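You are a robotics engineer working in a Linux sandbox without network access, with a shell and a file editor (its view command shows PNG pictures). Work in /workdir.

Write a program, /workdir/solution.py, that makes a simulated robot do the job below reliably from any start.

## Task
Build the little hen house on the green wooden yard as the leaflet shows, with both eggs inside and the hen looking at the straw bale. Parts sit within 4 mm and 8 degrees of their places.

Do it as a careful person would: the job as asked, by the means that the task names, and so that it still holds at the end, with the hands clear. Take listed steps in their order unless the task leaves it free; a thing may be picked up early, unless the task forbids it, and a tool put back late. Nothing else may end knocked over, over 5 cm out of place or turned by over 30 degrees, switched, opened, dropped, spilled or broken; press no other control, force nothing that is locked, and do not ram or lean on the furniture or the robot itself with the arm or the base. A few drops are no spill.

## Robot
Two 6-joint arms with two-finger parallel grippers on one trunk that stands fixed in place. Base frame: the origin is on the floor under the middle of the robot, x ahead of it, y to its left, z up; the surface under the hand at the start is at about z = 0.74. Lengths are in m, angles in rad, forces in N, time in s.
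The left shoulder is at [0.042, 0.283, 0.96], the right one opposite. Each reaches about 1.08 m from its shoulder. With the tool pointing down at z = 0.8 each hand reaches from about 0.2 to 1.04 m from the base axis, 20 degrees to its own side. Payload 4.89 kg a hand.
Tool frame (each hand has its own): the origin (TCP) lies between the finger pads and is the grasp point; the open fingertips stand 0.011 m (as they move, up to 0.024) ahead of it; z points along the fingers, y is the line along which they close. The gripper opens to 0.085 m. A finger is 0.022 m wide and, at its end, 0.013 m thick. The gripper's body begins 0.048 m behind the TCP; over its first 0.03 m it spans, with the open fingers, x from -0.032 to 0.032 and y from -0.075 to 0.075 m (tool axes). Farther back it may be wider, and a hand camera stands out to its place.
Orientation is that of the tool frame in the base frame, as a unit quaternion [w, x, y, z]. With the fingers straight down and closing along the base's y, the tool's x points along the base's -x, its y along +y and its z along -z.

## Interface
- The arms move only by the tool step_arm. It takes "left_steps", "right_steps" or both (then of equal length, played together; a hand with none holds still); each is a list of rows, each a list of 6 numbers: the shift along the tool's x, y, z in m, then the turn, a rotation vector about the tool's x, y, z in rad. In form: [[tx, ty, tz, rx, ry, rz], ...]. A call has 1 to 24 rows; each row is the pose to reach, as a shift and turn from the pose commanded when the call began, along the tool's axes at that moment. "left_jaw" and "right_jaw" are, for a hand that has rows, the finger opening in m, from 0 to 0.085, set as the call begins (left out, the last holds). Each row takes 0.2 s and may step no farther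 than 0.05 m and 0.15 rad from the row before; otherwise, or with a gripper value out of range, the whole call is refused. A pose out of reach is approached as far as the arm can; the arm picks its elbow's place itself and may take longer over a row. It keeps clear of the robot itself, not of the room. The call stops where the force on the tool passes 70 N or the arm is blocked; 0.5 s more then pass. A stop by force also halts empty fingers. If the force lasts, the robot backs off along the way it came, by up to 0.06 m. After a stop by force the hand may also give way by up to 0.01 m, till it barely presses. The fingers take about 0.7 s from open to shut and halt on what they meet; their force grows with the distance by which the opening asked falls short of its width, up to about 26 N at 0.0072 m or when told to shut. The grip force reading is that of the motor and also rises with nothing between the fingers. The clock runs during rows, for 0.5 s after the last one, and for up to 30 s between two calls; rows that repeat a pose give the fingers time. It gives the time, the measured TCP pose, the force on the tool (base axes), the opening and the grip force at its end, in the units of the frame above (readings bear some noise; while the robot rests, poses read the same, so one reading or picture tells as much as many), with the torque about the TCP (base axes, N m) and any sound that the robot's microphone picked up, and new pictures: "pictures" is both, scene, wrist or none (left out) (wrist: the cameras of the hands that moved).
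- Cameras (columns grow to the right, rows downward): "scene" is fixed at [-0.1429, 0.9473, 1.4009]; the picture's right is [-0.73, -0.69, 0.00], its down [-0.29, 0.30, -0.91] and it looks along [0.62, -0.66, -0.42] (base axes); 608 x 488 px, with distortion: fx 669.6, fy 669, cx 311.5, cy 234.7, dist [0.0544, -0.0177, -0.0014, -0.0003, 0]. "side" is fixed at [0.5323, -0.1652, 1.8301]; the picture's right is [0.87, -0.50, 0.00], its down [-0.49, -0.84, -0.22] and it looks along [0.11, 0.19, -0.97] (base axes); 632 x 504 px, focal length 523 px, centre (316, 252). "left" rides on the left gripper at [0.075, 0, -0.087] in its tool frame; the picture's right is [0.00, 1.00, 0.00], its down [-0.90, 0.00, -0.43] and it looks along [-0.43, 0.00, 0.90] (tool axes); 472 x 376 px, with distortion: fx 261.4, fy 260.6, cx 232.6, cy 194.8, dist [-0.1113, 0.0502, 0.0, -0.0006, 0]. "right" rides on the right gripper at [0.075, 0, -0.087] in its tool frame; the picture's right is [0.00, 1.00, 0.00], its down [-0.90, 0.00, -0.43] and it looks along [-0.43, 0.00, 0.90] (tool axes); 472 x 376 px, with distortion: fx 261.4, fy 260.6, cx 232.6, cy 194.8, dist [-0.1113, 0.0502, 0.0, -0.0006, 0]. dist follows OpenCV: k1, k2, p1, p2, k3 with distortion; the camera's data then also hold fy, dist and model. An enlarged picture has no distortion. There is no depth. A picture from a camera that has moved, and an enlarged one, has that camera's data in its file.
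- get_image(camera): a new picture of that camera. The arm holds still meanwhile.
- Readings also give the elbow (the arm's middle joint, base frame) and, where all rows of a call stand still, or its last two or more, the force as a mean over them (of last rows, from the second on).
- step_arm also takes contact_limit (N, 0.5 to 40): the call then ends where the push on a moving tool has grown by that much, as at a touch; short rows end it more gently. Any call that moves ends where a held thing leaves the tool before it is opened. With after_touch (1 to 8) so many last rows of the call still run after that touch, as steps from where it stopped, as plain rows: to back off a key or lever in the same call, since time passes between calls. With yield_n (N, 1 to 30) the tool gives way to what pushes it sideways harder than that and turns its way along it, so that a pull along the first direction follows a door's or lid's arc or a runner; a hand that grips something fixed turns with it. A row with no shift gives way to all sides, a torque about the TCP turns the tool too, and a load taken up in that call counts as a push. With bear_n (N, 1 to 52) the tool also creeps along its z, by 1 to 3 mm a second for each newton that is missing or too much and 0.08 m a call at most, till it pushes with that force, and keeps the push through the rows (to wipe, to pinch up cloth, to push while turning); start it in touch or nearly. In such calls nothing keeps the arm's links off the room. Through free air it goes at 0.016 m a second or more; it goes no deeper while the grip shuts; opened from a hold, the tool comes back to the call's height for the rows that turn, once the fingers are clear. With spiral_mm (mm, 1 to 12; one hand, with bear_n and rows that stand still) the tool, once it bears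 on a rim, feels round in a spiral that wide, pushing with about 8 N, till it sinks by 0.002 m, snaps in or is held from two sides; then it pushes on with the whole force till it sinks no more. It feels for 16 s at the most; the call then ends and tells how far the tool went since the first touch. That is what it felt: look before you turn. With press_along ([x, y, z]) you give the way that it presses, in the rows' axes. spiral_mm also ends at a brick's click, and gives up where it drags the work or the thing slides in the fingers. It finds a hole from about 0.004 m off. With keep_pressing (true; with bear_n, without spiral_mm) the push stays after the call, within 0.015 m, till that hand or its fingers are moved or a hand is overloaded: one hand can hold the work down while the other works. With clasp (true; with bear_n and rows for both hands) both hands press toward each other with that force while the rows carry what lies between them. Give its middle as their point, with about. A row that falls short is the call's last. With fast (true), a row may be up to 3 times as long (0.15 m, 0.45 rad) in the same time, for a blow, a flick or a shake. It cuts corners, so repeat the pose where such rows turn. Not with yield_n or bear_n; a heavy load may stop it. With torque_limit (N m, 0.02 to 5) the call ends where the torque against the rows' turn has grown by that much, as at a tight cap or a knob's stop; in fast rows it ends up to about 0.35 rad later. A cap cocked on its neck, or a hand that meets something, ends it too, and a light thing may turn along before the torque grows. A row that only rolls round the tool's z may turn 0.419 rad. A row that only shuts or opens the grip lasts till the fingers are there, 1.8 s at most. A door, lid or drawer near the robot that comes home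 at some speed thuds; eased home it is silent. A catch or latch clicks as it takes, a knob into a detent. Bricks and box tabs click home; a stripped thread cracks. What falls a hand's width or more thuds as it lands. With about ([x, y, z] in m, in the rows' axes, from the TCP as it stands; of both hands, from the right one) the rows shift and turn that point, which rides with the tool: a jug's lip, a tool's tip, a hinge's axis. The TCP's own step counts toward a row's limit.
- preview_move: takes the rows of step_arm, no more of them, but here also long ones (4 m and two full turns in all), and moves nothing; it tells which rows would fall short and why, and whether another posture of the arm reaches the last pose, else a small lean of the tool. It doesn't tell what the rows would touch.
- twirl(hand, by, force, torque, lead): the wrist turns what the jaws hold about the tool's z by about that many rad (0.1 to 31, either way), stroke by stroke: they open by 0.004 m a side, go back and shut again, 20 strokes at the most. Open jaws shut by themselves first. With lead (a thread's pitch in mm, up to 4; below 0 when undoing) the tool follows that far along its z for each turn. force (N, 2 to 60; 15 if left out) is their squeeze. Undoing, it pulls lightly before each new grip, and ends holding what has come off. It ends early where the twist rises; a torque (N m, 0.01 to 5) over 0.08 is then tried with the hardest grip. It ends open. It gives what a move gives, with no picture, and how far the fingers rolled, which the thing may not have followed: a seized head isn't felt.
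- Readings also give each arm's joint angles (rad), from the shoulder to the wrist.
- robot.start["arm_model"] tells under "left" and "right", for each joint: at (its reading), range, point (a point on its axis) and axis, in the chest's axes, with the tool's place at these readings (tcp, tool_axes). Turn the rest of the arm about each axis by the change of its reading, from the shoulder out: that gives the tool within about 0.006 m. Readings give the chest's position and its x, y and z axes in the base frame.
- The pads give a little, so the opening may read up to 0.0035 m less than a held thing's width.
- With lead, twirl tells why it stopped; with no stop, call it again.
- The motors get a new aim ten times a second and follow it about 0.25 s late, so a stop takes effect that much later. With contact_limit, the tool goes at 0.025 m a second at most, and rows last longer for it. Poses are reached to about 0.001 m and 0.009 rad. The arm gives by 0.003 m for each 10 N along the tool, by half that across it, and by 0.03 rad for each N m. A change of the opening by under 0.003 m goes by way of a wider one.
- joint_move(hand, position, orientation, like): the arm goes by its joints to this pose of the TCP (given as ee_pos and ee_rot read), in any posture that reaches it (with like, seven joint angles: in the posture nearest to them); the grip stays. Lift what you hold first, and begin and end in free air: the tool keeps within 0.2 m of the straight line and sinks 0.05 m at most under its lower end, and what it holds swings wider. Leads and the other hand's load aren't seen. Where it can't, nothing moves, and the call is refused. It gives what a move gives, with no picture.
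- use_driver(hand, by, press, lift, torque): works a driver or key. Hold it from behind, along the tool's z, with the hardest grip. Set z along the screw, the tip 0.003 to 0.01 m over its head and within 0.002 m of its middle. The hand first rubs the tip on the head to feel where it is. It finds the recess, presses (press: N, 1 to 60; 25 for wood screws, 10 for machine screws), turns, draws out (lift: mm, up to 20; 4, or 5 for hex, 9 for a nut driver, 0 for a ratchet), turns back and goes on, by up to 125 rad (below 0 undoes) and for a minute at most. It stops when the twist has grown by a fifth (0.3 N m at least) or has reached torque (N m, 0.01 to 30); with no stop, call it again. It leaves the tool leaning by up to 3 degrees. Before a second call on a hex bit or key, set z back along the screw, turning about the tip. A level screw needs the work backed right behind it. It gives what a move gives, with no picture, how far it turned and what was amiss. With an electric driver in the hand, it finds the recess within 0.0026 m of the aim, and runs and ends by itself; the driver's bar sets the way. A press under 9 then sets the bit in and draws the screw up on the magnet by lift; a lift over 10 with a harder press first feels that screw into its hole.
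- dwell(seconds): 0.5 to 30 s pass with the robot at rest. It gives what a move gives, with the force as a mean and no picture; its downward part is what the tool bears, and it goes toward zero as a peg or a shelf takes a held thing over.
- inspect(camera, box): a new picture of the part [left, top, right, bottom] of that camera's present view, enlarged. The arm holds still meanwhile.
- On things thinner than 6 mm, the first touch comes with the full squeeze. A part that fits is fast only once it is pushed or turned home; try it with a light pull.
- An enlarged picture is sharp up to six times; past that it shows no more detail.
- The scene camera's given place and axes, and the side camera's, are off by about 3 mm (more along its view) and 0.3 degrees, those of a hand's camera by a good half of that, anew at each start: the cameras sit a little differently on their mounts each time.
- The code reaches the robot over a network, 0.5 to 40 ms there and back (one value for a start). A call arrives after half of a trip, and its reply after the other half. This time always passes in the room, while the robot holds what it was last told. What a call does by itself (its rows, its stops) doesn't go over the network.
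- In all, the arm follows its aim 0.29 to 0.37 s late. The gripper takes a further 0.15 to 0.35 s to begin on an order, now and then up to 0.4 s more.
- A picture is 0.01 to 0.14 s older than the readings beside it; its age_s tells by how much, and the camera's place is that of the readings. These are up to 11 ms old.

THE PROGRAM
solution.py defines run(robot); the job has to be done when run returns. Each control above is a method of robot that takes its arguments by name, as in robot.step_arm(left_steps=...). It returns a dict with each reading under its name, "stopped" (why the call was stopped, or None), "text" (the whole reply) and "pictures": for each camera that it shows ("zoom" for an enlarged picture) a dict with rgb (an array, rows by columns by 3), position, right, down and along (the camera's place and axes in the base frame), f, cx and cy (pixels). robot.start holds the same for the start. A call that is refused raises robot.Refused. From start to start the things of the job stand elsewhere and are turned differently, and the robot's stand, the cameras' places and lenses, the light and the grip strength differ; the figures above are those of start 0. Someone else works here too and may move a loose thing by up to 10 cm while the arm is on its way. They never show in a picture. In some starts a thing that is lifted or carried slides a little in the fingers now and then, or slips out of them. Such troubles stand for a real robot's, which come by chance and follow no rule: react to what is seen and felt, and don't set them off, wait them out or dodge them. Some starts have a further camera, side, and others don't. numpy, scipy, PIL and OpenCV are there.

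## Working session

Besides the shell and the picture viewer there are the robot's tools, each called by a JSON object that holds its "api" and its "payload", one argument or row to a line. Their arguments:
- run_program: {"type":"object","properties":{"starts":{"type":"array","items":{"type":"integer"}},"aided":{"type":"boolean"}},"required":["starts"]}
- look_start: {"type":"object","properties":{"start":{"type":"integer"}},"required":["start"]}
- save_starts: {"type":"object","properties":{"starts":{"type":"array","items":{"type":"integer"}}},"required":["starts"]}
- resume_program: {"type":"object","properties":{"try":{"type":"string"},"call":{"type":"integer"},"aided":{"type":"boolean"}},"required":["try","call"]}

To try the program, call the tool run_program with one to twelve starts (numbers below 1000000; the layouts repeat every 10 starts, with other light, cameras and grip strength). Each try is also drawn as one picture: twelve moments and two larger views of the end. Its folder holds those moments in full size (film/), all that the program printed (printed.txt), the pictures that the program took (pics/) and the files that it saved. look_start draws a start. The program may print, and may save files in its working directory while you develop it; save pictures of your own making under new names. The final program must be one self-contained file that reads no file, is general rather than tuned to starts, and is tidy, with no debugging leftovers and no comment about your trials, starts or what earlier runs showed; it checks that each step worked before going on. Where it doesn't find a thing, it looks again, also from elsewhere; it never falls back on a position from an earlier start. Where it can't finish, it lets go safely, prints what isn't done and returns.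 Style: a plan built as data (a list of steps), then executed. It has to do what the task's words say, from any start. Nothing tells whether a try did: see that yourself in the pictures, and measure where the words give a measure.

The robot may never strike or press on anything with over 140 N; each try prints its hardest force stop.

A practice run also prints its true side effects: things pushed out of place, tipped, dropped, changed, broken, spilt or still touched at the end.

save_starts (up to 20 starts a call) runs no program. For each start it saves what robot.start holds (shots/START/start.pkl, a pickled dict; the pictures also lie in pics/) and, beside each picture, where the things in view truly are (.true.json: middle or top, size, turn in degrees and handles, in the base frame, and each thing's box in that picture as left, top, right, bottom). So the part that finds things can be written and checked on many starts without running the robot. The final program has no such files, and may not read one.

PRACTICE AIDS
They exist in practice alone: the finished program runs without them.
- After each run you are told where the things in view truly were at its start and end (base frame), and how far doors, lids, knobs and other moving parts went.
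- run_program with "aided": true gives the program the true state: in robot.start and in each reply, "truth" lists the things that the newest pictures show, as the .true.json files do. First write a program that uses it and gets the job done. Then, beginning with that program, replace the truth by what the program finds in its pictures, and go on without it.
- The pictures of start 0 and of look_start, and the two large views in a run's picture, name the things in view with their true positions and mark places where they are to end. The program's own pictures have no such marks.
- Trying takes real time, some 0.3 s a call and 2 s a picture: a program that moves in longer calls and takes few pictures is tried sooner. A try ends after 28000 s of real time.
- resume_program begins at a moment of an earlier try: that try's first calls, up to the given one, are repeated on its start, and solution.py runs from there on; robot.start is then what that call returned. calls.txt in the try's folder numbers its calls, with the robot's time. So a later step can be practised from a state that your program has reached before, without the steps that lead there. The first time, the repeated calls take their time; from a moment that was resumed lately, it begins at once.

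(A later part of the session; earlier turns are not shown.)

```bash
cd /workdir && wc -l src/*.py dev/*.py && ls runs && cat dev/b.sh
```

```text
   270 src/10_shapes.py
   139 src/20_parts.py
    42 src/25_plan.py
   474 src/30_vision.py
   317 src/40_robot.py
   189 src/50_grasps.py
   235 src/60_site.py
   286 src/70_main.py
    55 dev/base0.py
    29 dev/cal1.py
    32 dev/cal2.py
    36 dev/cal3.py
   108 dev/debug.py
    74 dev/dv.py
    47 dev/e1.py
    31 dev/e2.py
     3 dev/e3.py
    25 dev/e4.py
    13 dev/e5.py
    15 dev/ed.py
    15 dev/m.py
    17 dev/mkscene.py
    13 dev/mont.py
    16 dev/plot.py
    12 dev/t1.py
    13 dev/t10.py
    17 dev/t11.py
    23 dev/t2.py
    14 dev/t3.py
    16 dev/t4.py
    19 dev/t5.py
    11 dev/t6.py
    23 dev/t7.py
    21 dev/t8.py
    12 dev/t9.py
    19 dev/xtools.py
  2681 total
002_start0
003_start0
004_start0
005_start10
006_start10
007_start20
008_start0
009_start0
010_start30
010_start33
010_start35
011_start31
011_start32
011_start34
011_start36
011_start37
011_start38
011_start39
012_start40
012_start45
013_start41
013_start42
013_start44
013_start46
013_start48
013_start50
014_start48
015_start48
#!/bin/bash
# dev/b.sh [final | experiment.py]
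cd /workdir
if [ "$1" = final ]; then cat src/*.py > solution.py; else cat src/*.py dev/debug.py $1 > solution.py; fi
python3 -m py_compile solution.py && python3 -m pyflakes solution.py 2>/dev/null; rm -rf __pycache__; wc -l solution.py
```

```bash
cd /workdir && cat src/10_shapes.py src/20_parts.py src/25_plan.py
```

```text
"""Builds the hen house from the leaflet.

The parts are found by fitting their outlines to the hand cameras' pictures. Each step of PLAN takes one part,
measures how it lies in the fingers while the other hand watches, feels it into its place and checks it there.
"""
import contextlib
import functools
import itertools
from collections import Counter
from dataclasses import dataclass, field, replace

import cv2
import numpy as np
from scipy.optimize import linear_sum_assignment
from scipy.spatial import ConvexHull
from scipy.spatial.transform import Rotation

MM = 0.001
DEG = np.pi / 180
X, Y, Z = np.eye(3)
GREEN, BLUE, GREY, WOOD, PINK, YELLOW, ORANGE, ANY = range(8)


# ---------------------------------------------------------------- poses

def pose(position=(0, 0, 0), rotation=np.eye(3)):
    matrix = np.eye(4)
    matrix[:3, :3], matrix[:3, 3] = rotation, position
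    return matrix


def shift(x=0.0, y=0.0, z=0.0):
    return pose((x, y, z))


def shift_mm(x=0.0, y=0.0, z=0.0):
    return shift(x * MM, y * MM, z * MM)


def from_rotvec(vector):
    return Rotation.from_rotvec(vector).as_matrix()


def to_rotvec(rotation):
    return Rotation.from_matrix(rotation).as_rotvec()


def turn(axis, degrees):
    return pose(rotation=from_rotvec(axis * degrees * DEG))


def squared(matrix):
    """The pose with its axes made exactly square."""
    return pose(matrix[:3, 3], Rotation.from_matrix(matrix[:3, :3]).as_matrix())


def inverse(matrix):
    return pose(-matrix[:3, :3].T @ matrix[:3, 3], matrix[:3, :3].T)


def apply(matrix, points):
    return np.asarray(points) @ matrix[:3, :3].T + matrix[:3, 3]


def nudged(matrix, twist):
    """The pose shifted and turned about its own origin, along the base's axes."""
    return pose(matrix[:3, 3] + twist[:3], from_rotvec(twist[3:]) @ matrix[:3, :3])


def difference(goal, matrix):
    """The twist that nudges a pose onto the goal."""
    return np.r_[goal[:3, 3] - matrix[:3, 3], to_rotvec(goal[:3, :3] @ matrix[:3, :3].T)]


def turn_between(one, other):
    """By how many degrees two poses are turned from each other."""
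    return norm(difference(one, other)[3:]) / DEG


def norm(vectors):
    return np.linalg.norm(vectors, axis=-1)


def unit(vectors):
    return vectors / np.maximum(norm(vectors), 1e-12)[..., None]


def heading(vector):
    return np.arctan2(vector[1], vector[0]) / DEG


def angle(one, other):
    return np.arccos(np.clip(one @ other, -1, 1)) / DEG


def swing(start, end):
    """The shortest turn that takes one direction to another, as a rotation vector."""
    return unit(np.cross(start, end)) * angle(start, end)[..., None] * DEG


# ---------------------------------------------------------------- shapes

class Solid:
    """The convex hull of points given in mm, less any convex holes."""

    def __init__(self, points, colour=ANY, holes=()):
        points = np.asarray(points, float) * MM
        hull = ConvexHull(points)
        _, first, face = np.unique(hull.equations.round(6) + 0.0, axis=0, return_index=True, return_inverse=True)
        self.normals, self.offsets = hull.equations[first, :3], hull.equations[first, 3]
        self.corners, self.colour, self.holes = points[hull.vertices], colour, holes
        self.low, self.high = points.min(0), points.max(0)
        self.centre, self.volume = (self.low + self.high) / 2, hull.volume
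        self.radius = norm(points - self.centre).max()
        edges, sides = [], []
        for index, (triangle, neighbours) in enumerate(zip(hull.simplices, hull.neighbors)):
            for k, other in enumerate(neighbours):
                if face[index] < face[other]:
                    edges.append(points[np.delete(triangle, k)])
                    sides.append((face[index], face[other]))
        self.edges, self.sides = np.array(edges), np.array(sides)

    def span(self, origin, rays):
        """Where each ray enters and leaves the hull, and through which faces."""
        slope = rays @ self.normals.T
        slope[slope == 0] = 1e-12
        depth = -(self.normals @ origin + self.offsets) / slope
        entering, leaving = np.where(slope < 0, depth, -np.inf), np.where(slope > 0, depth, np.inf)
        return entering.max(1), leaving.min(1), entering.argmax(1), leaving.argmin(1)

    def cast(self, origin, rays):
        """The distance along each ray to the surface, and the surface's normal there."""
        near, far, face, _ = self.span(origin, rays)
        normal = self.normals[face]
        for hole in self.holes:
            begin, end, _, wall = hole.span(origin, rays)
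            inside = (begin <= near + 1e-6) & (near < end)
            near[inside], normal[inside] = end[inside], -hole.normals[wall[inside]]
        return np.where((near < far - 1e-6) & (near > 0), near, np.inf), normal

    def distance(self, points):
        """A lower bound on each point's distance from the solid, negative inside it."""
        distance = (self.normals @ points.T + self.offsets[:, None]).max(0)
        beside = norm(np.maximum(np.abs(points - self.centre) - (self.high - self.centre), 0))
        distance = np.where(beside > 0, np.maximum(distance, beside), distance)
        for hole in self.holes:
            walls = (self.corners @ hole.normals.T + hole.offsets).max(0) > 1e-6
            distance = np.maximum(distance, -(hole.normals[walls] @ points.T + hole.offsets[walls, None]).max(0))
        return distance


class Shape:
    """A rigid body made of solids; the first one has its main colour."""

    def __init__(self, *solids):
        self.solids, self.colour = solids, solids[0].colour
        self.corners = np.vstack([solid.corners for solid in solids])
        self.centre = (self.corners.min(0) + self.corners.max(0)) / 2
        self.radius = norm(self.corners - self.centre).max()

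    def wire(self):
        """Points along the edges."""
        edges = np.concatenate([piece.edges for solid in self.solids for piece in (solid, *solid.holes)])
        points = np.vstack([np.linspace(a, b, int(norm(b - a) / (3.5 * MM)) + 2) for a, b in edges])
        return points[np.unique((points / (2.5 * MM)).round(), axis=0, return_index=True)[1]]

    def distance(self, points):
        return np.min([solid.distance(points) for solid in self.solids], axis=0)

    def clearance(self, points, limit):
        """The least distance of the points from the shape, or the limit if they are all farther off."""
        points = within(points, self.corners.min(0), self.corners.max(0), limit)
        for solid in self.solids if len(points) else ():
            near = within(points, solid.low, solid.high, limit)
            if len(near):
                limit = min(limit, solid.distance(near).min())
        return limit


def within(points, low, high, margin):
    """Those of the points that lie in a box or near it."""
    inside = np.abs(points - (low + high) / 2) < (high - low) / 2 + max(margin, 0)
    return points[inside[:, 0] & inside[:, 1] & inside[:, 2]]


@dataclass(eq=False)
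class Thing:
    shape: Shape
    pose: np.ndarray

    @property
    def centre(self):
        return apply(self.pose, self.shape.centre)

    @property
    def corners(self):
        return apply(self.pose, self.shape.corners)


def gap(thing, others, limit):
    """The room between a thing and the nearest of some others, up to a limit; negative where they overlap."""
    low, high = thing.corners.min(0), thing.corners.max(0)
    for other in others:
        corners = other.corners
        if limit > 0 and np.all(corners.min(0) < high + limit) and np.all(corners.max(0) > low - limit):
            relative = inverse(other.pose) @ thing.pose
            limit = other.shape.clearance(apply(relative, thing.shape.wire), limit)
            limit = thing.shape.clearance(apply(inverse(relative), other.shape.wire), limit)
    return limit


def cast(things, origin, rays):
    """For unit rays from one origin: distance, index of the thing hit (-1: none), its colour and normal."""
    depth, owner = np.full(len(rays), np.inf), np.full(len(rays), -1)
    colour, normal = np.full(len(rays), ANY), np.zeros((len(rays), 3))

    def passing(centre, radius, directions):
        return np.flatnonzero(centre @ centre - np.maximum(directions @ centre, 0) ** 2 < radius ** 2)

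    for index, thing in enumerate(things):
        near = passing(thing.centre - origin, thing.shape.radius, rays)
        if not len(near):
            continue
        start, directions = apply(inverse(thing.pose), origin), rays[near] @ thing.pose[:3, :3]
        for solid in thing.shape.solids:
            some = passing(solid.centre - start, solid.radius, directions)
            if len(some):
                distance, facing = solid.cast(start, directions[some])
                closer = distance < depth[near[some]]
                hit = near[some][closer]
                depth[hit], owner[hit], colour[hit] = distance[closer], index, solid.colour
                normal[hit] = facing[closer] @ thing.pose[:3, :3].T
    return depth, owner, colour, normal


def box(x, y, z):
    """The corners of a box; each extent is a range, or a width about zero."""
    return list(itertools.product(*[(-s / 2, s / 2) if np.isscalar(s) else s for s in (x, y, z)]))


def moved(points, x=0.0, y=0.0, z=0.0):
    return np.asarray(points, float) + (x, y, z)


def ring(a, b=None, sides=20):
    angles = np.arange(sides) * 2 * np.pi / sides
    return np.c_[a * np.cos(angles), (b or a) * np.sin(angles)]


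def lathe(*profile, sides=20):
    """The points of a body turned about z, from (radius, height) pairs."""
    return np.vstack([np.c_[ring(radius, sides=sides), np.full(sides, height)] for radius, height in profile])


def sheet(outline, thickness):
    """The points of an outline in x and z, given a thickness along y."""
    return [(x, y, z) for x, z in outline for y in (-thickness / 2, thickness / 2)]


def cushion(length, width, height, rounding):
    """The points of a box whose edges are all rounded."""
    ball = lathe(*[(rounding * np.cos(a), rounding * np.sin(a)) for a in np.linspace(-90, 90, 7) * DEG], sides=12)
    return np.vstack([ball + corner for corner in box(length - 2 * rounding, width - 2 * rounding, (rounding, height - rounding))])


def slab(length, width, heights, rounding):
    """The points of a box whose upright edges are rounded."""
    return [(a * (length / 2 - rounding) + x, b * (width / 2 - rounding) + y, z)
            for a in (-1, 1) for b in (-1, 1) for x, y in ring(rounding, sides=12) for z in heights]


# ---------------------------------------------------------------- the kit, in mm

class Part(Shape):
    """A kind of part.

    pinches: where fingers can close on it, each as (direction, width, point midway between the pads);
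    rounds: the same for its solids that are round about z, each as (direction, width, the solid's index);
    twins: the poses that lay the part onto itself; depth: how far it sinks into its place."""

    def __init__(self, name, *solids, twins, depth, pinches=(), rounds=()):
        super().__init__(*solids)
        self.name, self.twins, self.depth, self.pinches, self.rounds = name, twins, depth * MM, pinches, rounds


def about_z(count):
    return [turn(Z, 360 * k / count) for k in range(count)]


def either_way_up(height):
    return about_z(2) + [shift_mm(z=height) @ turn(axis, 180) for axis in (X, Y)]


def wall(name, length, *features, holes=()):
    return Part(name, Solid(box(length, 4, (0, 79)), PINK, holes), *features, depth=81,
                pinches=[(Y, 4, (0, 0, 0)), (Z, 79, (0, 0, 39.5))], twins=about_z(2) if features else either_way_up(79))


def disc(radius, height, thickness, colour):
    return Solid(sheet(ring(radius) + (0, height), thickness), colour)


CORNERS = list(itertools.product((-1, 1), repeat=2))
BOARD_TOP, TABLE_TOP = -25.5, -33.5

YARD = Shape(
    Solid(moved(slab(220, 240, (BOARD_TOP, 0), 6), -35), GREEN,
          [Solid(moved(box(18.7, 18.7, (-17, 0)), 50 * x, 60 * y)) for x, y in CORNERS]
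          + [Solid(box(39, 69, (-6, 0))), Solid(moved(box(15, 20.9, (-12, 0)), -105, -60)),
             Solid(moved(box(29.2, 45.2, (-8, 0)), -105, 65))]),
    Solid(box((-143, -55), 40, (0, 0.1)), WOOD))
BRACKETS = Shape(*[Solid(moved(box(a, b, (BOARD_TOP, -15.5)), x * (119 - a / 2) - 35, y * (129 - b / 2)), WOOD)
                   for x, y in CORNERS for a, b in ((38, 8), (8, 38))])
GROUND = Shape(Solid(box((-165, 175), 840, (TABLE_TOP, BOARD_TOP))), Solid(box((-200, 500), 1800, (-80, TABLE_TOP))))
POST_RACK, WALL_RACK, TRAY = (Shape(Solid(box(*size, (0, 17)), GREY)) for size in ((285, 42), (160, 260), (128, 148)))
PATCH = Shape(Solid(box(240, 240, (0, 20))))
LEAFLET = Shape(Solid(sheet([(0, 0), (150, 260), (160, 260), (160, -8), (5, -8)], 420), GREY))

NEST = Part(
    'nest', Solid(slab(38, 68, (0, 20), 2), ORANGE, [Solid(moved(lathe((12.3, 20), (12.3, 12)), 0, y)) for y in (-16, 16)]),
    pinches=[(X, 38, (0, 0, 0)), (Y, 68, (0, 0, 0)), (Z, 20, (0, 0, 10))], twins=about_z(2), depth=6)
EGG = Part(
    'egg', Solid(lathe((3.9, 0), (7.5, 1.5), (10.1, 4), (11.8, 7.5), (12.6, 11.6), (12.5, 16), (11.7, 20.4), (10.2, 24.5), (8.3, 28),
                       (5.9, 30.5), (2.9, 32), sides=18), GREY),
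    rounds=[(X, 25, 0)], twins=about_z(6), depth=8)
POST = Part(
    'post', Solid(box(18, 18, (0, 17)), GREY), Solid(box(8.2, 8.2, (17, 98)), GREY),
    *[Solid(moved(box(6.5, 6.5, (17, 98)), 5.75 * x, 5.75 * y), GREY) for x, y in CORNERS],
    Solid(lathe((2.9, 98), (2.9, 104), (1.7, 107), sides=12), WOOD),
    pinches=[(X, 18, (0, 0, 0))], twins=about_z(4), depth=17)
PLAIN_WALL = wall('plain wall', 110)
WINDOW_WALL = wall('window wall', 90, disc(16, 52.5, 4.2, GREY), disc(12, 52.5, 4.4, ANY))
DOOR_WALL = wall('doorway wall', 110, Solid(box(56, 4, (0, 62)), GREY, [Solid(box(48, 4, (0, 58)))]),
                 holes=[Solid(box(56, 4, (0, 62)))])
FRAME = Part(
    'ceiling frame',
    Solid(box(124, 144, (0, 10)), WOOD,
          [Solid(box(68, 88, (0, 10)))] + [Solid(moved(box(4.6, 61.3, (0, 10)), x)) for x in (-50, 50)]
          + [Solid(moved(lathe((3.7, 0), (3.7, 10), sides=12), 50 * x, 60 * y)) for x, y in CORNERS]),
    pinches=[(X, 28, (48, 0, 0)), (Y, 28, (0, 58, 0)), (Z, 10, (0, 0, 5))], twins=either_way_up(10), depth=9)
GABLE = Part(
    'gable', Solid(sheet([(-74, 0), (74, 0), (0, 50)], 4), YELLOW), Solid(box(60, 4, (-9, 0)), YELLOW), disc(8, 20, 4.2, GREY),
    pinches=[(Y, 4, (0, 0, 0)), (Z, 59, (0, 0, 20.5))], twins=about_z(2), depth=9)
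ROOF = Part(
    'roof',
    *[Solid([(x, side * y, z) for x in (-72, 72) for y, z in ((0, 0), (86, -58), (88, -55), (0, 4.4))], BLUE) for side in (-1, 1)],
    Solid(box(144, 16, (-1, 24.5)), GREY, [Solid(lathe((3.4, 11.5), (3.4, 24.5), sides=12))]),
    Solid([(x, y, z) for x in (-46, 46) for y, z in ((0, 0), (20.7, -14), (-20.7, -14))], WOOD),
    pinches=[(Y, 16, (0, 0, 0)), (unit(np.array([0, 58, 86])), 3.6, (0, 0, 2.2))], twins=about_z(2), depth=14)
BALE = Part(
    'straw bale', Solid(cushion(28, 44, 30, 2.1), YELLOW),
    pinches=[(X, 28, (0, 0, 0)), (Y, 44, (0, 0, 0)), (Z, 30, (0, 0, 15))], twins=either_way_up(30), depth=8)
HEN = Part(
    'hen', Solid(sheet(ring(22.4, 16.4, 24) + (0, 32.2), 13.2), ORANGE), Solid(box(19, 13.6, (0.3, 18)), ORANGE),
    Solid(sheet([(-22.5, 33.8), (-29.7, 53.2), (-29, 55.6), (-20.3, 56.5), (-10.4, 41.5)], 13), ORANGE),
    Solid(sheet([(5.8, 44), (7.7, 56.6), (10.4, 61.5), (14.8, 63.2), (19.6, 61.7), (23.2, 58.5), (23, 54), (21, 38)], 13), ORANGE),
    Solid(sheet([(8.3, 61), (8.3, 65.8), (10.6, 68.2), (22.2, 68.2), (24.4, 65.8), (24.4, 61)], 4.2), ORANGE),
    Solid(sheet([(23, 53), (23, 58), (31.4, 54.7)], 5), YELLOW),
    pinches=[(Y, 14, (0, 0, 0)), (X, 45, (0, 0, 0))], twins=about_z(1), depth=12)
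VANE = Part(
    'weather vane', Solid(lathe(*[(9 * np.cos(a), 9 * np.sin(a)) for a in np.linspace(-51, 80, 8) * DEG], sides=16), YELLOW),
    Solid(lathe((3, -7), (3, -16.5), (1.8, -19), sides=12), WOOD), Solid(lathe((2, 8), (2, 23), sides=12), YELLOW),
    Solid(box((-18, 14), 3, (21, 25)), YELLOW), Solid(sheet([(14, 16), (14, 30), (26, 23)], 3), YELLOW),
    Solid(sheet([(-26, 16), (-26, 30), (-17.5, 25), (-17.5, 21)], 3), YELLOW),
    pinches=[(Y, 3, (0, 0, 0))], rounds=[(X, 6, 1)] + [(turn(Y, tilt)[:3, 0], 18, 0) for tilt in (0, -20, 20)],
    twins=about_z(1), depth=12)

# What each holder's slots can take, and how it stands there.
SEATS = {
    POST_RACK: {POST: [shift_mm(x, 0, 4) for x in (-112.5, -37.5, 37.5, 112.5)]},
    WALL_RACK: {GABLE: [shift_mm(0, y, 17.5) for y in range(-110, 111, 44)],
                **{part: [shift_mm(0, y, 3.5) @ turn(X, lean) for y in range(-110, 111, 44) for lean in (-3, 3)]
                   for part in (DOOR_WALL, WINDOW_WALL, PLAIN_WALL)}},
    TRAY: {EGG: [shift_mm(36 * x, 46 * y, 12) for x, y in CORNERS],
           HEN: [shift_mm(36 * x, 34 * y, 5) @ turn(Z, way) for x, y in CORNERS for way in (-90, 90)],
           VANE: [shift_mm(36 * x, 34 * y, 24) @ turn(Z, way) for x, y in CORNERS for way in (0, 90, 180, 270)]}}


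def tip_depth(opening):
    """How far ahead of the TCP the fingertips stand."""
    return np.sqrt(0.0575 ** 2 - (opening / 2 - 0.0057) ** 2) - 0.033


@functools.lru_cache(maxsize=None)
def gripper(opening, padding):
    """The hand in its tool frame, for an opening in whole mm. All that lies behind the fingers is thickened by a padding."""
    pad, tip = opening / 2, tip_depth(opening * MM) / MM

    def padded(points, across):
        return np.vstack([moved(points, *corner) for corner in box(2 * padding, across, 2 * padding)])

    def side(width, *outline):
        return np.array([(x, y, z) for x in (-width / 2, width / 2) for y, z in outline])

    finger = side(22, (pad, tip), (pad + 7.5, tip), (pad + 13.5, tip - 6), (pad + 13.5, tip - 40), (pad, tip - 40))
    links = [side(30, (pad + 1, tip - 40), (pad + 15, tip - 38), (pad + 33, tip - 47), (pad + 33, tip - 57), (pad + 3, tip - 57)),
             side(39, (pad + 2.5, tip - 46), (pad + 16, tip - 46), (21, -84), (7, -84)),
             side(26, (62, -35), (76, -35), (71, -95), (40, -92), (40, -78))]
    body = [box(60, 46, (-102, -48)) + box(64, 84, (-102, -78)), lathe((39, -102), (39, -170), sides=12),
            box((-57, -30), 36, (-124, -84)),
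            box((62, 99), 36, (-118, -91)) + box((75, 90), 36, (-91, -84)) + box((35, 40), 12, (-128, -116))]
    halves = [finger] + [padded(link, (0, padding)) for link in links]
    return Shape(*[Solid(half * (1, sign, 1)) for half in halves for sign in (-1, 1)],
                 *[Solid(padded(points, 2 * padding)) for points in body])


def hand_at(tool, opening, padding=0):
    return Thing(gripper(int(np.clip(round(opening / MM), 0, 85)), padding), tool)


# ---------------------------------------------------------------- the leaflet's steps

@dataclass(eq=False)
class Step:
    """Put a part at a place, given in the yard's frame.

    `on` names the steps whose parts receive it, `under` the step whose part shuts it away from sight."""
    name: str
    part: Part
    place: np.ndarray
    on: tuple = ()
    under: str = ''


def at(x, y, z, yaw=0):
    return shift_mm(x, y, z) @ turn(Z, yaw)


# The yard's frame has its origin on the yard under the middle of the house; the path leads to the front along -x.
POSTS = ('back left post', 'back right post', 'front left post', 'front right post')
PLAN = [
    Step('nest', NEST, at(0, 0, -6), under='ceiling frame'),
    Step('left egg', EGG, at(0, 16, 6), on=('nest',), under='ceiling frame'),
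    Step('right egg', EGG, at(0, -16, 6), on=('nest',), under='ceiling frame'),
    Step('back left post', POST, at(50, 60, -17)),
    Step('back right post', POST, at(50, -60, -17)),
    Step('front left post', POST, at(-50, 60, -17)),
    Step('front right post', POST, at(-50, -60, -17)),
    Step('back wall', PLAIN_WALL, at(50, 0, 0, yaw=90), on=POSTS[:2]),
    Step('left wall', WINDOW_WALL, at(0, 60, 0), on=POSTS[::2]),
    Step('right wall', WINDOW_WALL, at(0, -60, 0), on=POSTS[1::2]),
    Step('front wall', DOOR_WALL, at(-50, 0, 0, yaw=90), on=POSTS[2:]),
    Step('ceiling frame', FRAME, at(0, 0, 81), on=POSTS),
    Step('back gable', GABLE, at(50, 0, 91, yaw=90), on=('ceiling frame',)),
    Step('front gable', GABLE, at(-50, 0, 91, yaw=90), on=('ceiling frame',)),
    Step('roof', ROOF, at(0, 0, 141), on=('back gable', 'front gable')),
    Step('straw bale', BALE, at(-105, 65, -8)),
    Step('hen', HEN, at(-105, -60, -12, yaw=90)),
    Step('weather vane', VANE, at(0, 0, 172.5, yaw=-90), on=('roof',)),
]
```

```bash
cd /workdir && cat src/40_robot.py
```

```text
# ---------------------------------------------------------------- the robot

DOWN = turn(Y, 180)
MOUNT = shift(0.075, 0, -0.087) @ turn(Y, -25.45) @ turn(Z, 90)
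OPEN = 0.085
SKYLINE = 0.87  # nothing that lies or stands loose on the table is higher than this
PADDING = 7     # mm that the bulk of a hand keeps off things, over and above what its fingers keep
LINK = 0.07     # no link of an arm reaches farther than this from its skeleton


class Trouble(Exception):
    """A step went wrong in a way that looking again may mend."""


class Chain:
    """The kinematics of a six-joint arm in its elbow-up posture."""

    def __init__(self, model, chest, sign):
        points, across = np.array(model['point']) + chest, np.array(model['axis'][1])
        self.sign, self.base, self.limits = sign, points[0], np.delete(model['range'], 2, axis=0)
        inboard = (self.base - points) @ across
        flat = points + inboard[:, None] * across
        self.upper, self.fore = norm(flat[3] - flat[1]), norm(flat[4] - flat[3])
        self.offset, self.wrist = inboard[5], norm((flat[6] - flat[5])[:2])
        self.hand = points[5, 2] - model['tcp'][2] - chest[2]

    def angles(self, tools):
        """The joint angles that come nearest to a tool pose, or to each of many."""
        x, y, z, position = np.moveaxis(tools[..., :3, :], (-1, -2), (0, 1))
        reach = (position.T - self.hand * z.T - self.base).T
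        bearing = np.arctan2(reach[1], reach[0]) + np.arcsin(np.clip(self.offset / np.hypot(reach[0], reach[1]), -1, 1))

        def outward(vector):
            return vector[0] * np.cos(bearing) + vector[1] * np.sin(bearing)

        pitch = np.arctan2(outward(z), -z[2])
        out, up = outward(reach) - self.wrist * np.cos(pitch), reach[2] - self.wrist * np.sin(pitch)
        elbow = np.arccos(np.clip((out ** 2 + up ** 2 - self.upper ** 2 - self.fore ** 2) / (2 * self.upper * self.fore), -1, 1))
        shoulder = np.arctan2(out, up) - np.arctan2(self.fore * np.sin(elbow), self.upper + self.fore * np.cos(elbow))
        tilt = np.arccos(np.clip(self.sign * (z[0] * np.sin(bearing) - z[1] * np.cos(bearing)), -1, 1))
        roll = np.arctan2(*(outward(axis) * np.cos(pitch) + axis[2] * np.sin(pitch) for axis in (y, -x)))
        return np.stack([-self.sign * bearing, shoulder, elbow, shoulder + elbow + pitch, tilt, -self.sign * roll], -1)

    def allows(self, angles, ease=1.0):
        """Whether the joints stay off their ends and the arm isn't stretched or folded, with an ease from 0 to 1."""
        inside = np.all(np.abs(angles - self.limits.mean(1)) < np.ptp(self.limits, axis=1) / 2 - 0.04 - 0.11 * ease, axis=-1)
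        elbow, tilt = angles[..., 2], angles[..., 4]
        return inside & (elbow > 0.15 + 0.2 * ease) & (elbow < 2.5) & (np.abs(np.cos(tilt)) < 0.95 - 0.03 * ease)

    def forward(self, angles):
        """The tool's pose and the arm's skeleton at some joint angles."""
        bearing, shoulder, elbow, roll = -self.sign * angles[0], angles[1], angles[1] + angles[2], -self.sign * angles[5]
        outward, across = np.array([np.cos(bearing), np.sin(bearing), 0]), np.array([-np.sin(bearing), np.cos(bearing), 0])
        joint = self.base + self.upper * (np.sin(shoulder) * outward + np.cos(shoulder) * Z)
        end = joint + self.fore * (np.sin(elbow) * outward + np.cos(elbow) * Z)
        axis, inboard = np.cos(angles[3] - elbow) * outward + np.sin(angles[3] - elbow) * Z, -self.offset * across
        z = np.sin(angles[4]) * np.cross(across, axis) - self.sign * np.cos(angles[4]) * across
        x = -np.cos(roll) * axis - np.sin(roll) * np.cross(z, axis)
        centre = end + inboard + self.wrist * axis
        skeleton = [self.base + inboard, joint + inboard, joint, end, end + inboard, centre, centre + 0.06 * z]
        return pose(centre + self.hand * z, np.c_[x, np.cross(z, x), z]), np.array(skeleton)


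class Posture:
    """The space that an arm takes up, with its hand and what that holds."""

    def __init__(self, chain, angles, opening, held=None):
        self.tool, skeleton = chain.forward(angles)
        self.balls = np.vstack([np.linspace(a, b, count, endpoint=False)
                                for a, b, count in zip(skeleton, skeleton[1:], (8, 2, 8, 3, 2, 2))] + [skeleton[-1]])
        self.load = [Thing(held.shape, self.tool @ held.pose)] if held else []
        self.opening, self.things = opening, [hand_at(self.tool, opening, PADDING)] + self.load

    @property
    def hand(self):
        return hand_at(self.tool, self.opening)

    @property
    def lowest(self):
        return min(thing.corners[:, 2].min() for thing in self.things)

    def room(self, scene, limit):
        """The room between all this and some things, up to a limit."""
        for thing in self.things:
            limit = gap(thing, scene, limit)
        return link_room(self.balls[:17], self.things, link_room(self.balls, scene, limit))

    def arm_room(self, other, limit):
        """The room between the links of this arm and all of another one, and the other way round."""
        limit = min(limit, norm(self.balls[:, None] - other.balls).min() - 2 * LINK)
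        return link_room(self.balls, other.things, link_room(other.balls, self.things, limit))


def link_room(balls, things, limit):
    for thing in things:
        if limit > 0 and norm(balls - thing.centre).min() < thing.shape.radius + LINK + limit:
            limit = thing.shape.clearance(apply(inverse(thing.pose), balls), limit + LINK) - LINK
    return limit


class Arm:
    """One arm: its readings, its plain moves and its camera. `held` is the part in its fingers, in the tool frame."""

    def __init__(self, body, side, sign):
        self.body, self.side, self.sign = body, side, sign
        self.chain = Chain(body.reply['arm_model'][side], np.array(body.reply['chest position']), sign)
        self.aim, self.jaw, self.held, self.mount, self.gains = self.tool, OPEN, None, MOUNT, np.ones(3)

    @property
    def other(self):
        return next(arm for arm in self.body.arms if arm is not self)

    @property
    def tool(self):
        reply = self.body.reply
        return pose(reply[f'{self.side}_ee_pos'], Rotation.from_quat(np.roll(reply[f'{self.side}_ee_rot'], -1)).as_matrix())

    @property
    def width(self):
        return self.body.reply[f'{self.side}_width']

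    @property
    def now(self):
        return Posture(self.chain, self.chain.angles(self.tool), self.width, self.held)

    def posture(self, tool, opening, held=None, ease=1.0):
        """The arm at a tool pose; None where that is out of reach."""
        angles = self.chain.angles(tool)
        return Posture(self.chain, angles, opening, held) if self.chain.allows(angles, ease) else None

    def follow(self, poses, jaw=None, rest=0, **options):
        """Goes through tool poses, and tells whether the arm stopped before the last one."""
        poses = list(poses) + [poses[-1]] * rest
        for first in range(0, len(poses), 24):
            steps = [inverse(self.aim) @ matrix for matrix in poses[first:first + 24]]
            rows = {f'{self.side}_steps': [np.r_[step[:3, 3], to_rotvec(step[:3, :3])].tolist() for step in steps]}
            if jaw is not None and first == 0:
                self.jaw = rows[f'{self.side}_jaw'] = float(np.clip(jaw, 0, OPEN))
            try:
                self.body.reply = reply = self.body.robot.step_arm(**rows, **options)
            except self.body.robot.Refused as refusal:
                raise Trouble(f'a move was refused: {refusal}') from refusal
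            astray = reply['stopped'] or 'bear_n' in options or 'out of reach' in reply['text']
            self.aim = self.tool if astray else squared(self.aim @ steps[-1])
            if reply['stopped']:
                return True
        return False

    def slide(self, goal, pace=0.02, **options):
        """Goes straight to a pose, by a pace a row, and tells whether the arm stopped before it."""
        twist = difference(goal, self.aim)
        rows = int(max(norm(twist[:3]) / pace, norm(twist[3:]) / 0.1)) + 1
        return self.follow([nudged(self.aim, twist * (k + 1) / rows) for k in range(rows)], **options)

    def settle(self, goal, tolerance, point=np.zeros(3)):
        """Corrects the aim till a point of the tool frame reads within a tolerance of where it is at the goal."""
        there = shift(*point)
        for _ in range(8):
            twist = difference(goal @ there, self.tool @ there)
            twist[3:] *= norm(twist[3:]) > 0.008
            if norm(twist[:3]) < tolerance and not twist[3:].any():
                return
            if self.slide(nudged(self.aim @ there, 0.75 * twist) @ inverse(there), rest=1):
                raise Trouble(f'the {self.side} arm was stopped')

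    def set_jaw(self, opening):
        self.follow([self.aim], jaw=opening, rest=1)

    def check_hold(self):
        if self.width < 1.5 * MM or 'left the' in (self.body.reply['stopped'] or ''):
            raise Trouble(f'the {self.held.shape.name} slipped out of the fingers')

    def get_clear(self, scene):
        """Draws the hand off things that it stands close to: up if it holds a part, else back along the fingers or up."""
        for _ in range(6):
            goals = [shift(z=0.025) @ self.aim] + [self.aim @ shift(z=-0.025)] * (not self.held)
            options = [posture for goal in goals if (posture := self.posture(goal, self.width, self.held, ease=0))]
            if self.now.room(scene, 0.01) > 2 * MM or not options:
                return
            self.slide(max(options[::-1], key=lambda posture: max(posture.room(scene, 0.02), 0)).tool, pace=0.005, contact_limit=15)

    def view(self, points=None):
        """A picture from the hand's camera, enlarged to show some points if they are given."""
        if points is None:
            picture = self.body.robot.get_image(camera=self.side)['pictures'][self.side]
        else:
            picture = self.body.robot.inspect(camera=self.side, box=self.box_around(points))['pictures']['zoom']
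        axes = np.c_[picture['right'], picture['down'], picture['along']]
        tool = squared(pose(self.tool[:3, 3], axes @ MOUNT[:3, :3].T))
        return View(picture, tool @ self.mount, self.side, [hand_at(arm.tool, arm.width) for arm in self.body.arms], self.gains)

    def box_around(self, points):
        lens = self.body.lenses[self.side]
        local, size = apply(inverse(self.tool @ self.mount), points), np.array(lens['rgb'].shape[1::-1])
        flat = np.clip(local[:, :2] / np.maximum(local[:, 2:], 0.01), -1, 1)
        k1, k2 = lens.get('dist', (0, 0))[:2]
        square = (flat ** 2).sum(1, keepdims=True)
        pixels = np.clip(lens['f'] * flat * (1 + k1 * square + k2 * square ** 2) + (lens['cx'], lens['cy']), 0, size)
        half = size / 2 * np.clip(((np.ptp(pixels, axis=0) + 24) / size).max(), 1 / 6, 1)
        middle = np.clip((pixels.min(0) + pixels.max(0)) / 2, half, size - half)
        return np.r_[middle - half, middle + half].round().astype(int).tolist()


class Body:
    """The whole robot and its latest readings."""

    def __init__(self, robot):
        self.robot, self.reply, self.lenses = robot, robot.start, robot.start['pictures']
        self.arms = [Arm(self, 'left', 1), Arm(self, 'right', -1)]


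# ---------------------------------------------------------------- ways through the air

def reachable(arm, tool):
    """The pose, drawn toward the arm's base as far as it takes to reach it."""
    inward = unit((arm.chain.base - tool[:3, 3]) * (1, 1, 0))
    poses = (shift(*inward * distance) @ tool for distance in np.arange(0, 0.3, 0.01))
    return next((matrix for matrix in poses if arm.chain.allows(arm.chain.angles(matrix))), tool)


def straight_rows(chain, poses):
    """Joint angles in short steps along straight lines through some poses, with a rest at each."""
    rows = []
    for start, end in zip(poses, poses[1:]):
        twist = difference(end, start)
        shares = np.linspace(0, 1, int(max(norm(twist[:3]) / 0.02, norm(twist[3:]) / 0.1)) + 2)[1:]
        if norm(twist) > 1e-4:
            rows += [chain.angles(nudged(start, twist * share)) for share in (*shares, 1)]
    return rows


def joint_rows(chain, poses):
    """Joint angles in short, even steps through some poses, with a rest at each."""
    rows = []
    for start, end in zip(poses, poses[1:]):
        one, other = chain.angles(start), chain.angles(end)
        tools = [chain.forward(angles)[0] for angles in np.linspace(one, other, 13)]
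        steps = np.array([difference(a, b) for a, b in zip(tools, tools[1:])])
        count = int(12 * max(norm(steps[:, :3]).max() / 0.04, norm(steps[:, 3:]).max() / 0.13)) + 1
        rows += [*np.linspace(one, other, count + 1)[1:], other, other]
    return rows


def way(arm, goal, scene):
    """Postures that take an arm to a goal over the things of the scene and past the other arm; None if none do."""
    other, chain = arm.other.now, arm.chain
    obstacles = scene + other.things

    def posture(angles):
        return Posture(chain, angles, arm.width if arm.held else max(arm.width, arm.jaw), arm.held)

    def room(there, limit):
        return there.arm_room(other, there.room(obstacles, limit))

    def clear(angles):
        there = posture(angles)
        wanted = min([0.012] + [0.7 * spare + 0.08 * norm(there.tool[:3, 3] - end.tool[:3, 3]) for end, spare in zip(ends, spares)])
        return chain.allows(angles, -0.2) and room(there, wanted) > 0.999 * wanted

    def climb(end, height):
        """Poses from an end of the way up to a height, after a step aside if there is no room straight above."""
        for aside in [(0, 0), *ring(0.04, sides=8), *ring(0.08, sides=8)]:
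            beside = shift(*aside) @ end.tool
            poses = [end.tool, beside, reachable(arm, shift(z=max(height - end.lowest, 0)) @ beside)]
            if all(map(clear, straight_rows(chain, poses))):
                return poses
        return None

    def routes():
        if norm(goal[:3, 3] - arm.aim[:3, 3]) < 0.05:
            yield joint_rows(chain, [arm.aim, goal])
        top = max([SKYLINE] + [thing.corners[:, 2].max() for thing in scene if thing.shape is not LEAFLET])
        for height in sorted({SKYLINE + 0.02, top + 0.02, top + 0.08, top + 0.15}):
            if (up := climb(ends[0], height)) and (down := climb(ends[1], height)):
                for vias in [[]] + [[parking(arm)]] * (height > top):
                    aloft = joint_rows(chain, [up[-1], *vias, down[-1]])
                    yield straight_rows(chain, up) + aloft + straight_rows(chain, down[::-1])

    ends = [posture(chain.angles(tool)) for tool in (arm.aim, goal)]
    spares = [max(room(end, 0.025), 0) for end in ends]
    if not spares[1] or not chain.allows(chain.angles(goal), 0):
        return None
    return next((list(map(posture, rows)) for rows in routes() if all(map(clear, rows))), None)


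def parking(arm):
    """Where a hand waits, high up and on its own side."""
    return shift(0.5, 0.4 * arm.sign, 1.12) @ DOWN


def camera_at(eye, yaw, pitch):
    """The tool pose that puts the hand's camera at a place, looking toward yaw and by pitch off straight down."""
    tool = turn(Z, yaw) @ turn(Y, 25.45 - pitch) @ DOWN
    return shift(*eye - (tool @ MOUNT)[:3, 3]) @ tool


def viewpoints(arm, points, scene, eyes, distance):
    """Tool poses for a picture of some points, the best first: unhindered, and unlike the views from the given eyes."""
    centre, options = (points.min(0) + points.max(0)) / 2, []
    for yaw, pitch, reach in itertools.product(range(-180, 180, 20), (15, 35, 55), distance + np.array([0, 0.06, 0.12])):
        direction = apply(turn(Z, yaw) @ turn(Y, -pitch), -Z)
        eye = centre - reach * direction
        tool = camera_at(eye, yaw, pitch + 10)
        if np.isfinite(cost := strain(arm, tool)) and hand_at(tool, OPEN).corners[:, 2].min() > SKYLINE:
            hidden = np.mean(cast(scene, eye, unit(points - eye))[0] < norm(points - eye) - 3 * MM)
            alike = sum(np.exp(-(angle(direction, unit(centre - other)) / 50) ** 2) for other in eyes)
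            options.append((2 * hidden + alike + 2 * reach + 0.01 * cost + 0.001 * turn_between(tool, arm.aim), tool))
    return [tool for _, tool in sorted(options, key=lambda option: option[0])]


def strain(arm, tools):
    """How awkward tool poses are for an arm: leaning, far off, or with the camera turned away; endless if out of reach."""
    lean, outward = angle(tools[..., :3, 2], -Z), (tools[..., :3, 3] - arm.chain.base) * (1, 1, 0)
    cost = 0.3 * lean + 30 * norm(outward) + 2 * (unit(outward) * tools[..., :3, 0]).sum(-1)
    return np.where(arm.chain.allows(arm.chain.angles(tools)) & (lean < 92), cost, np.inf)
```

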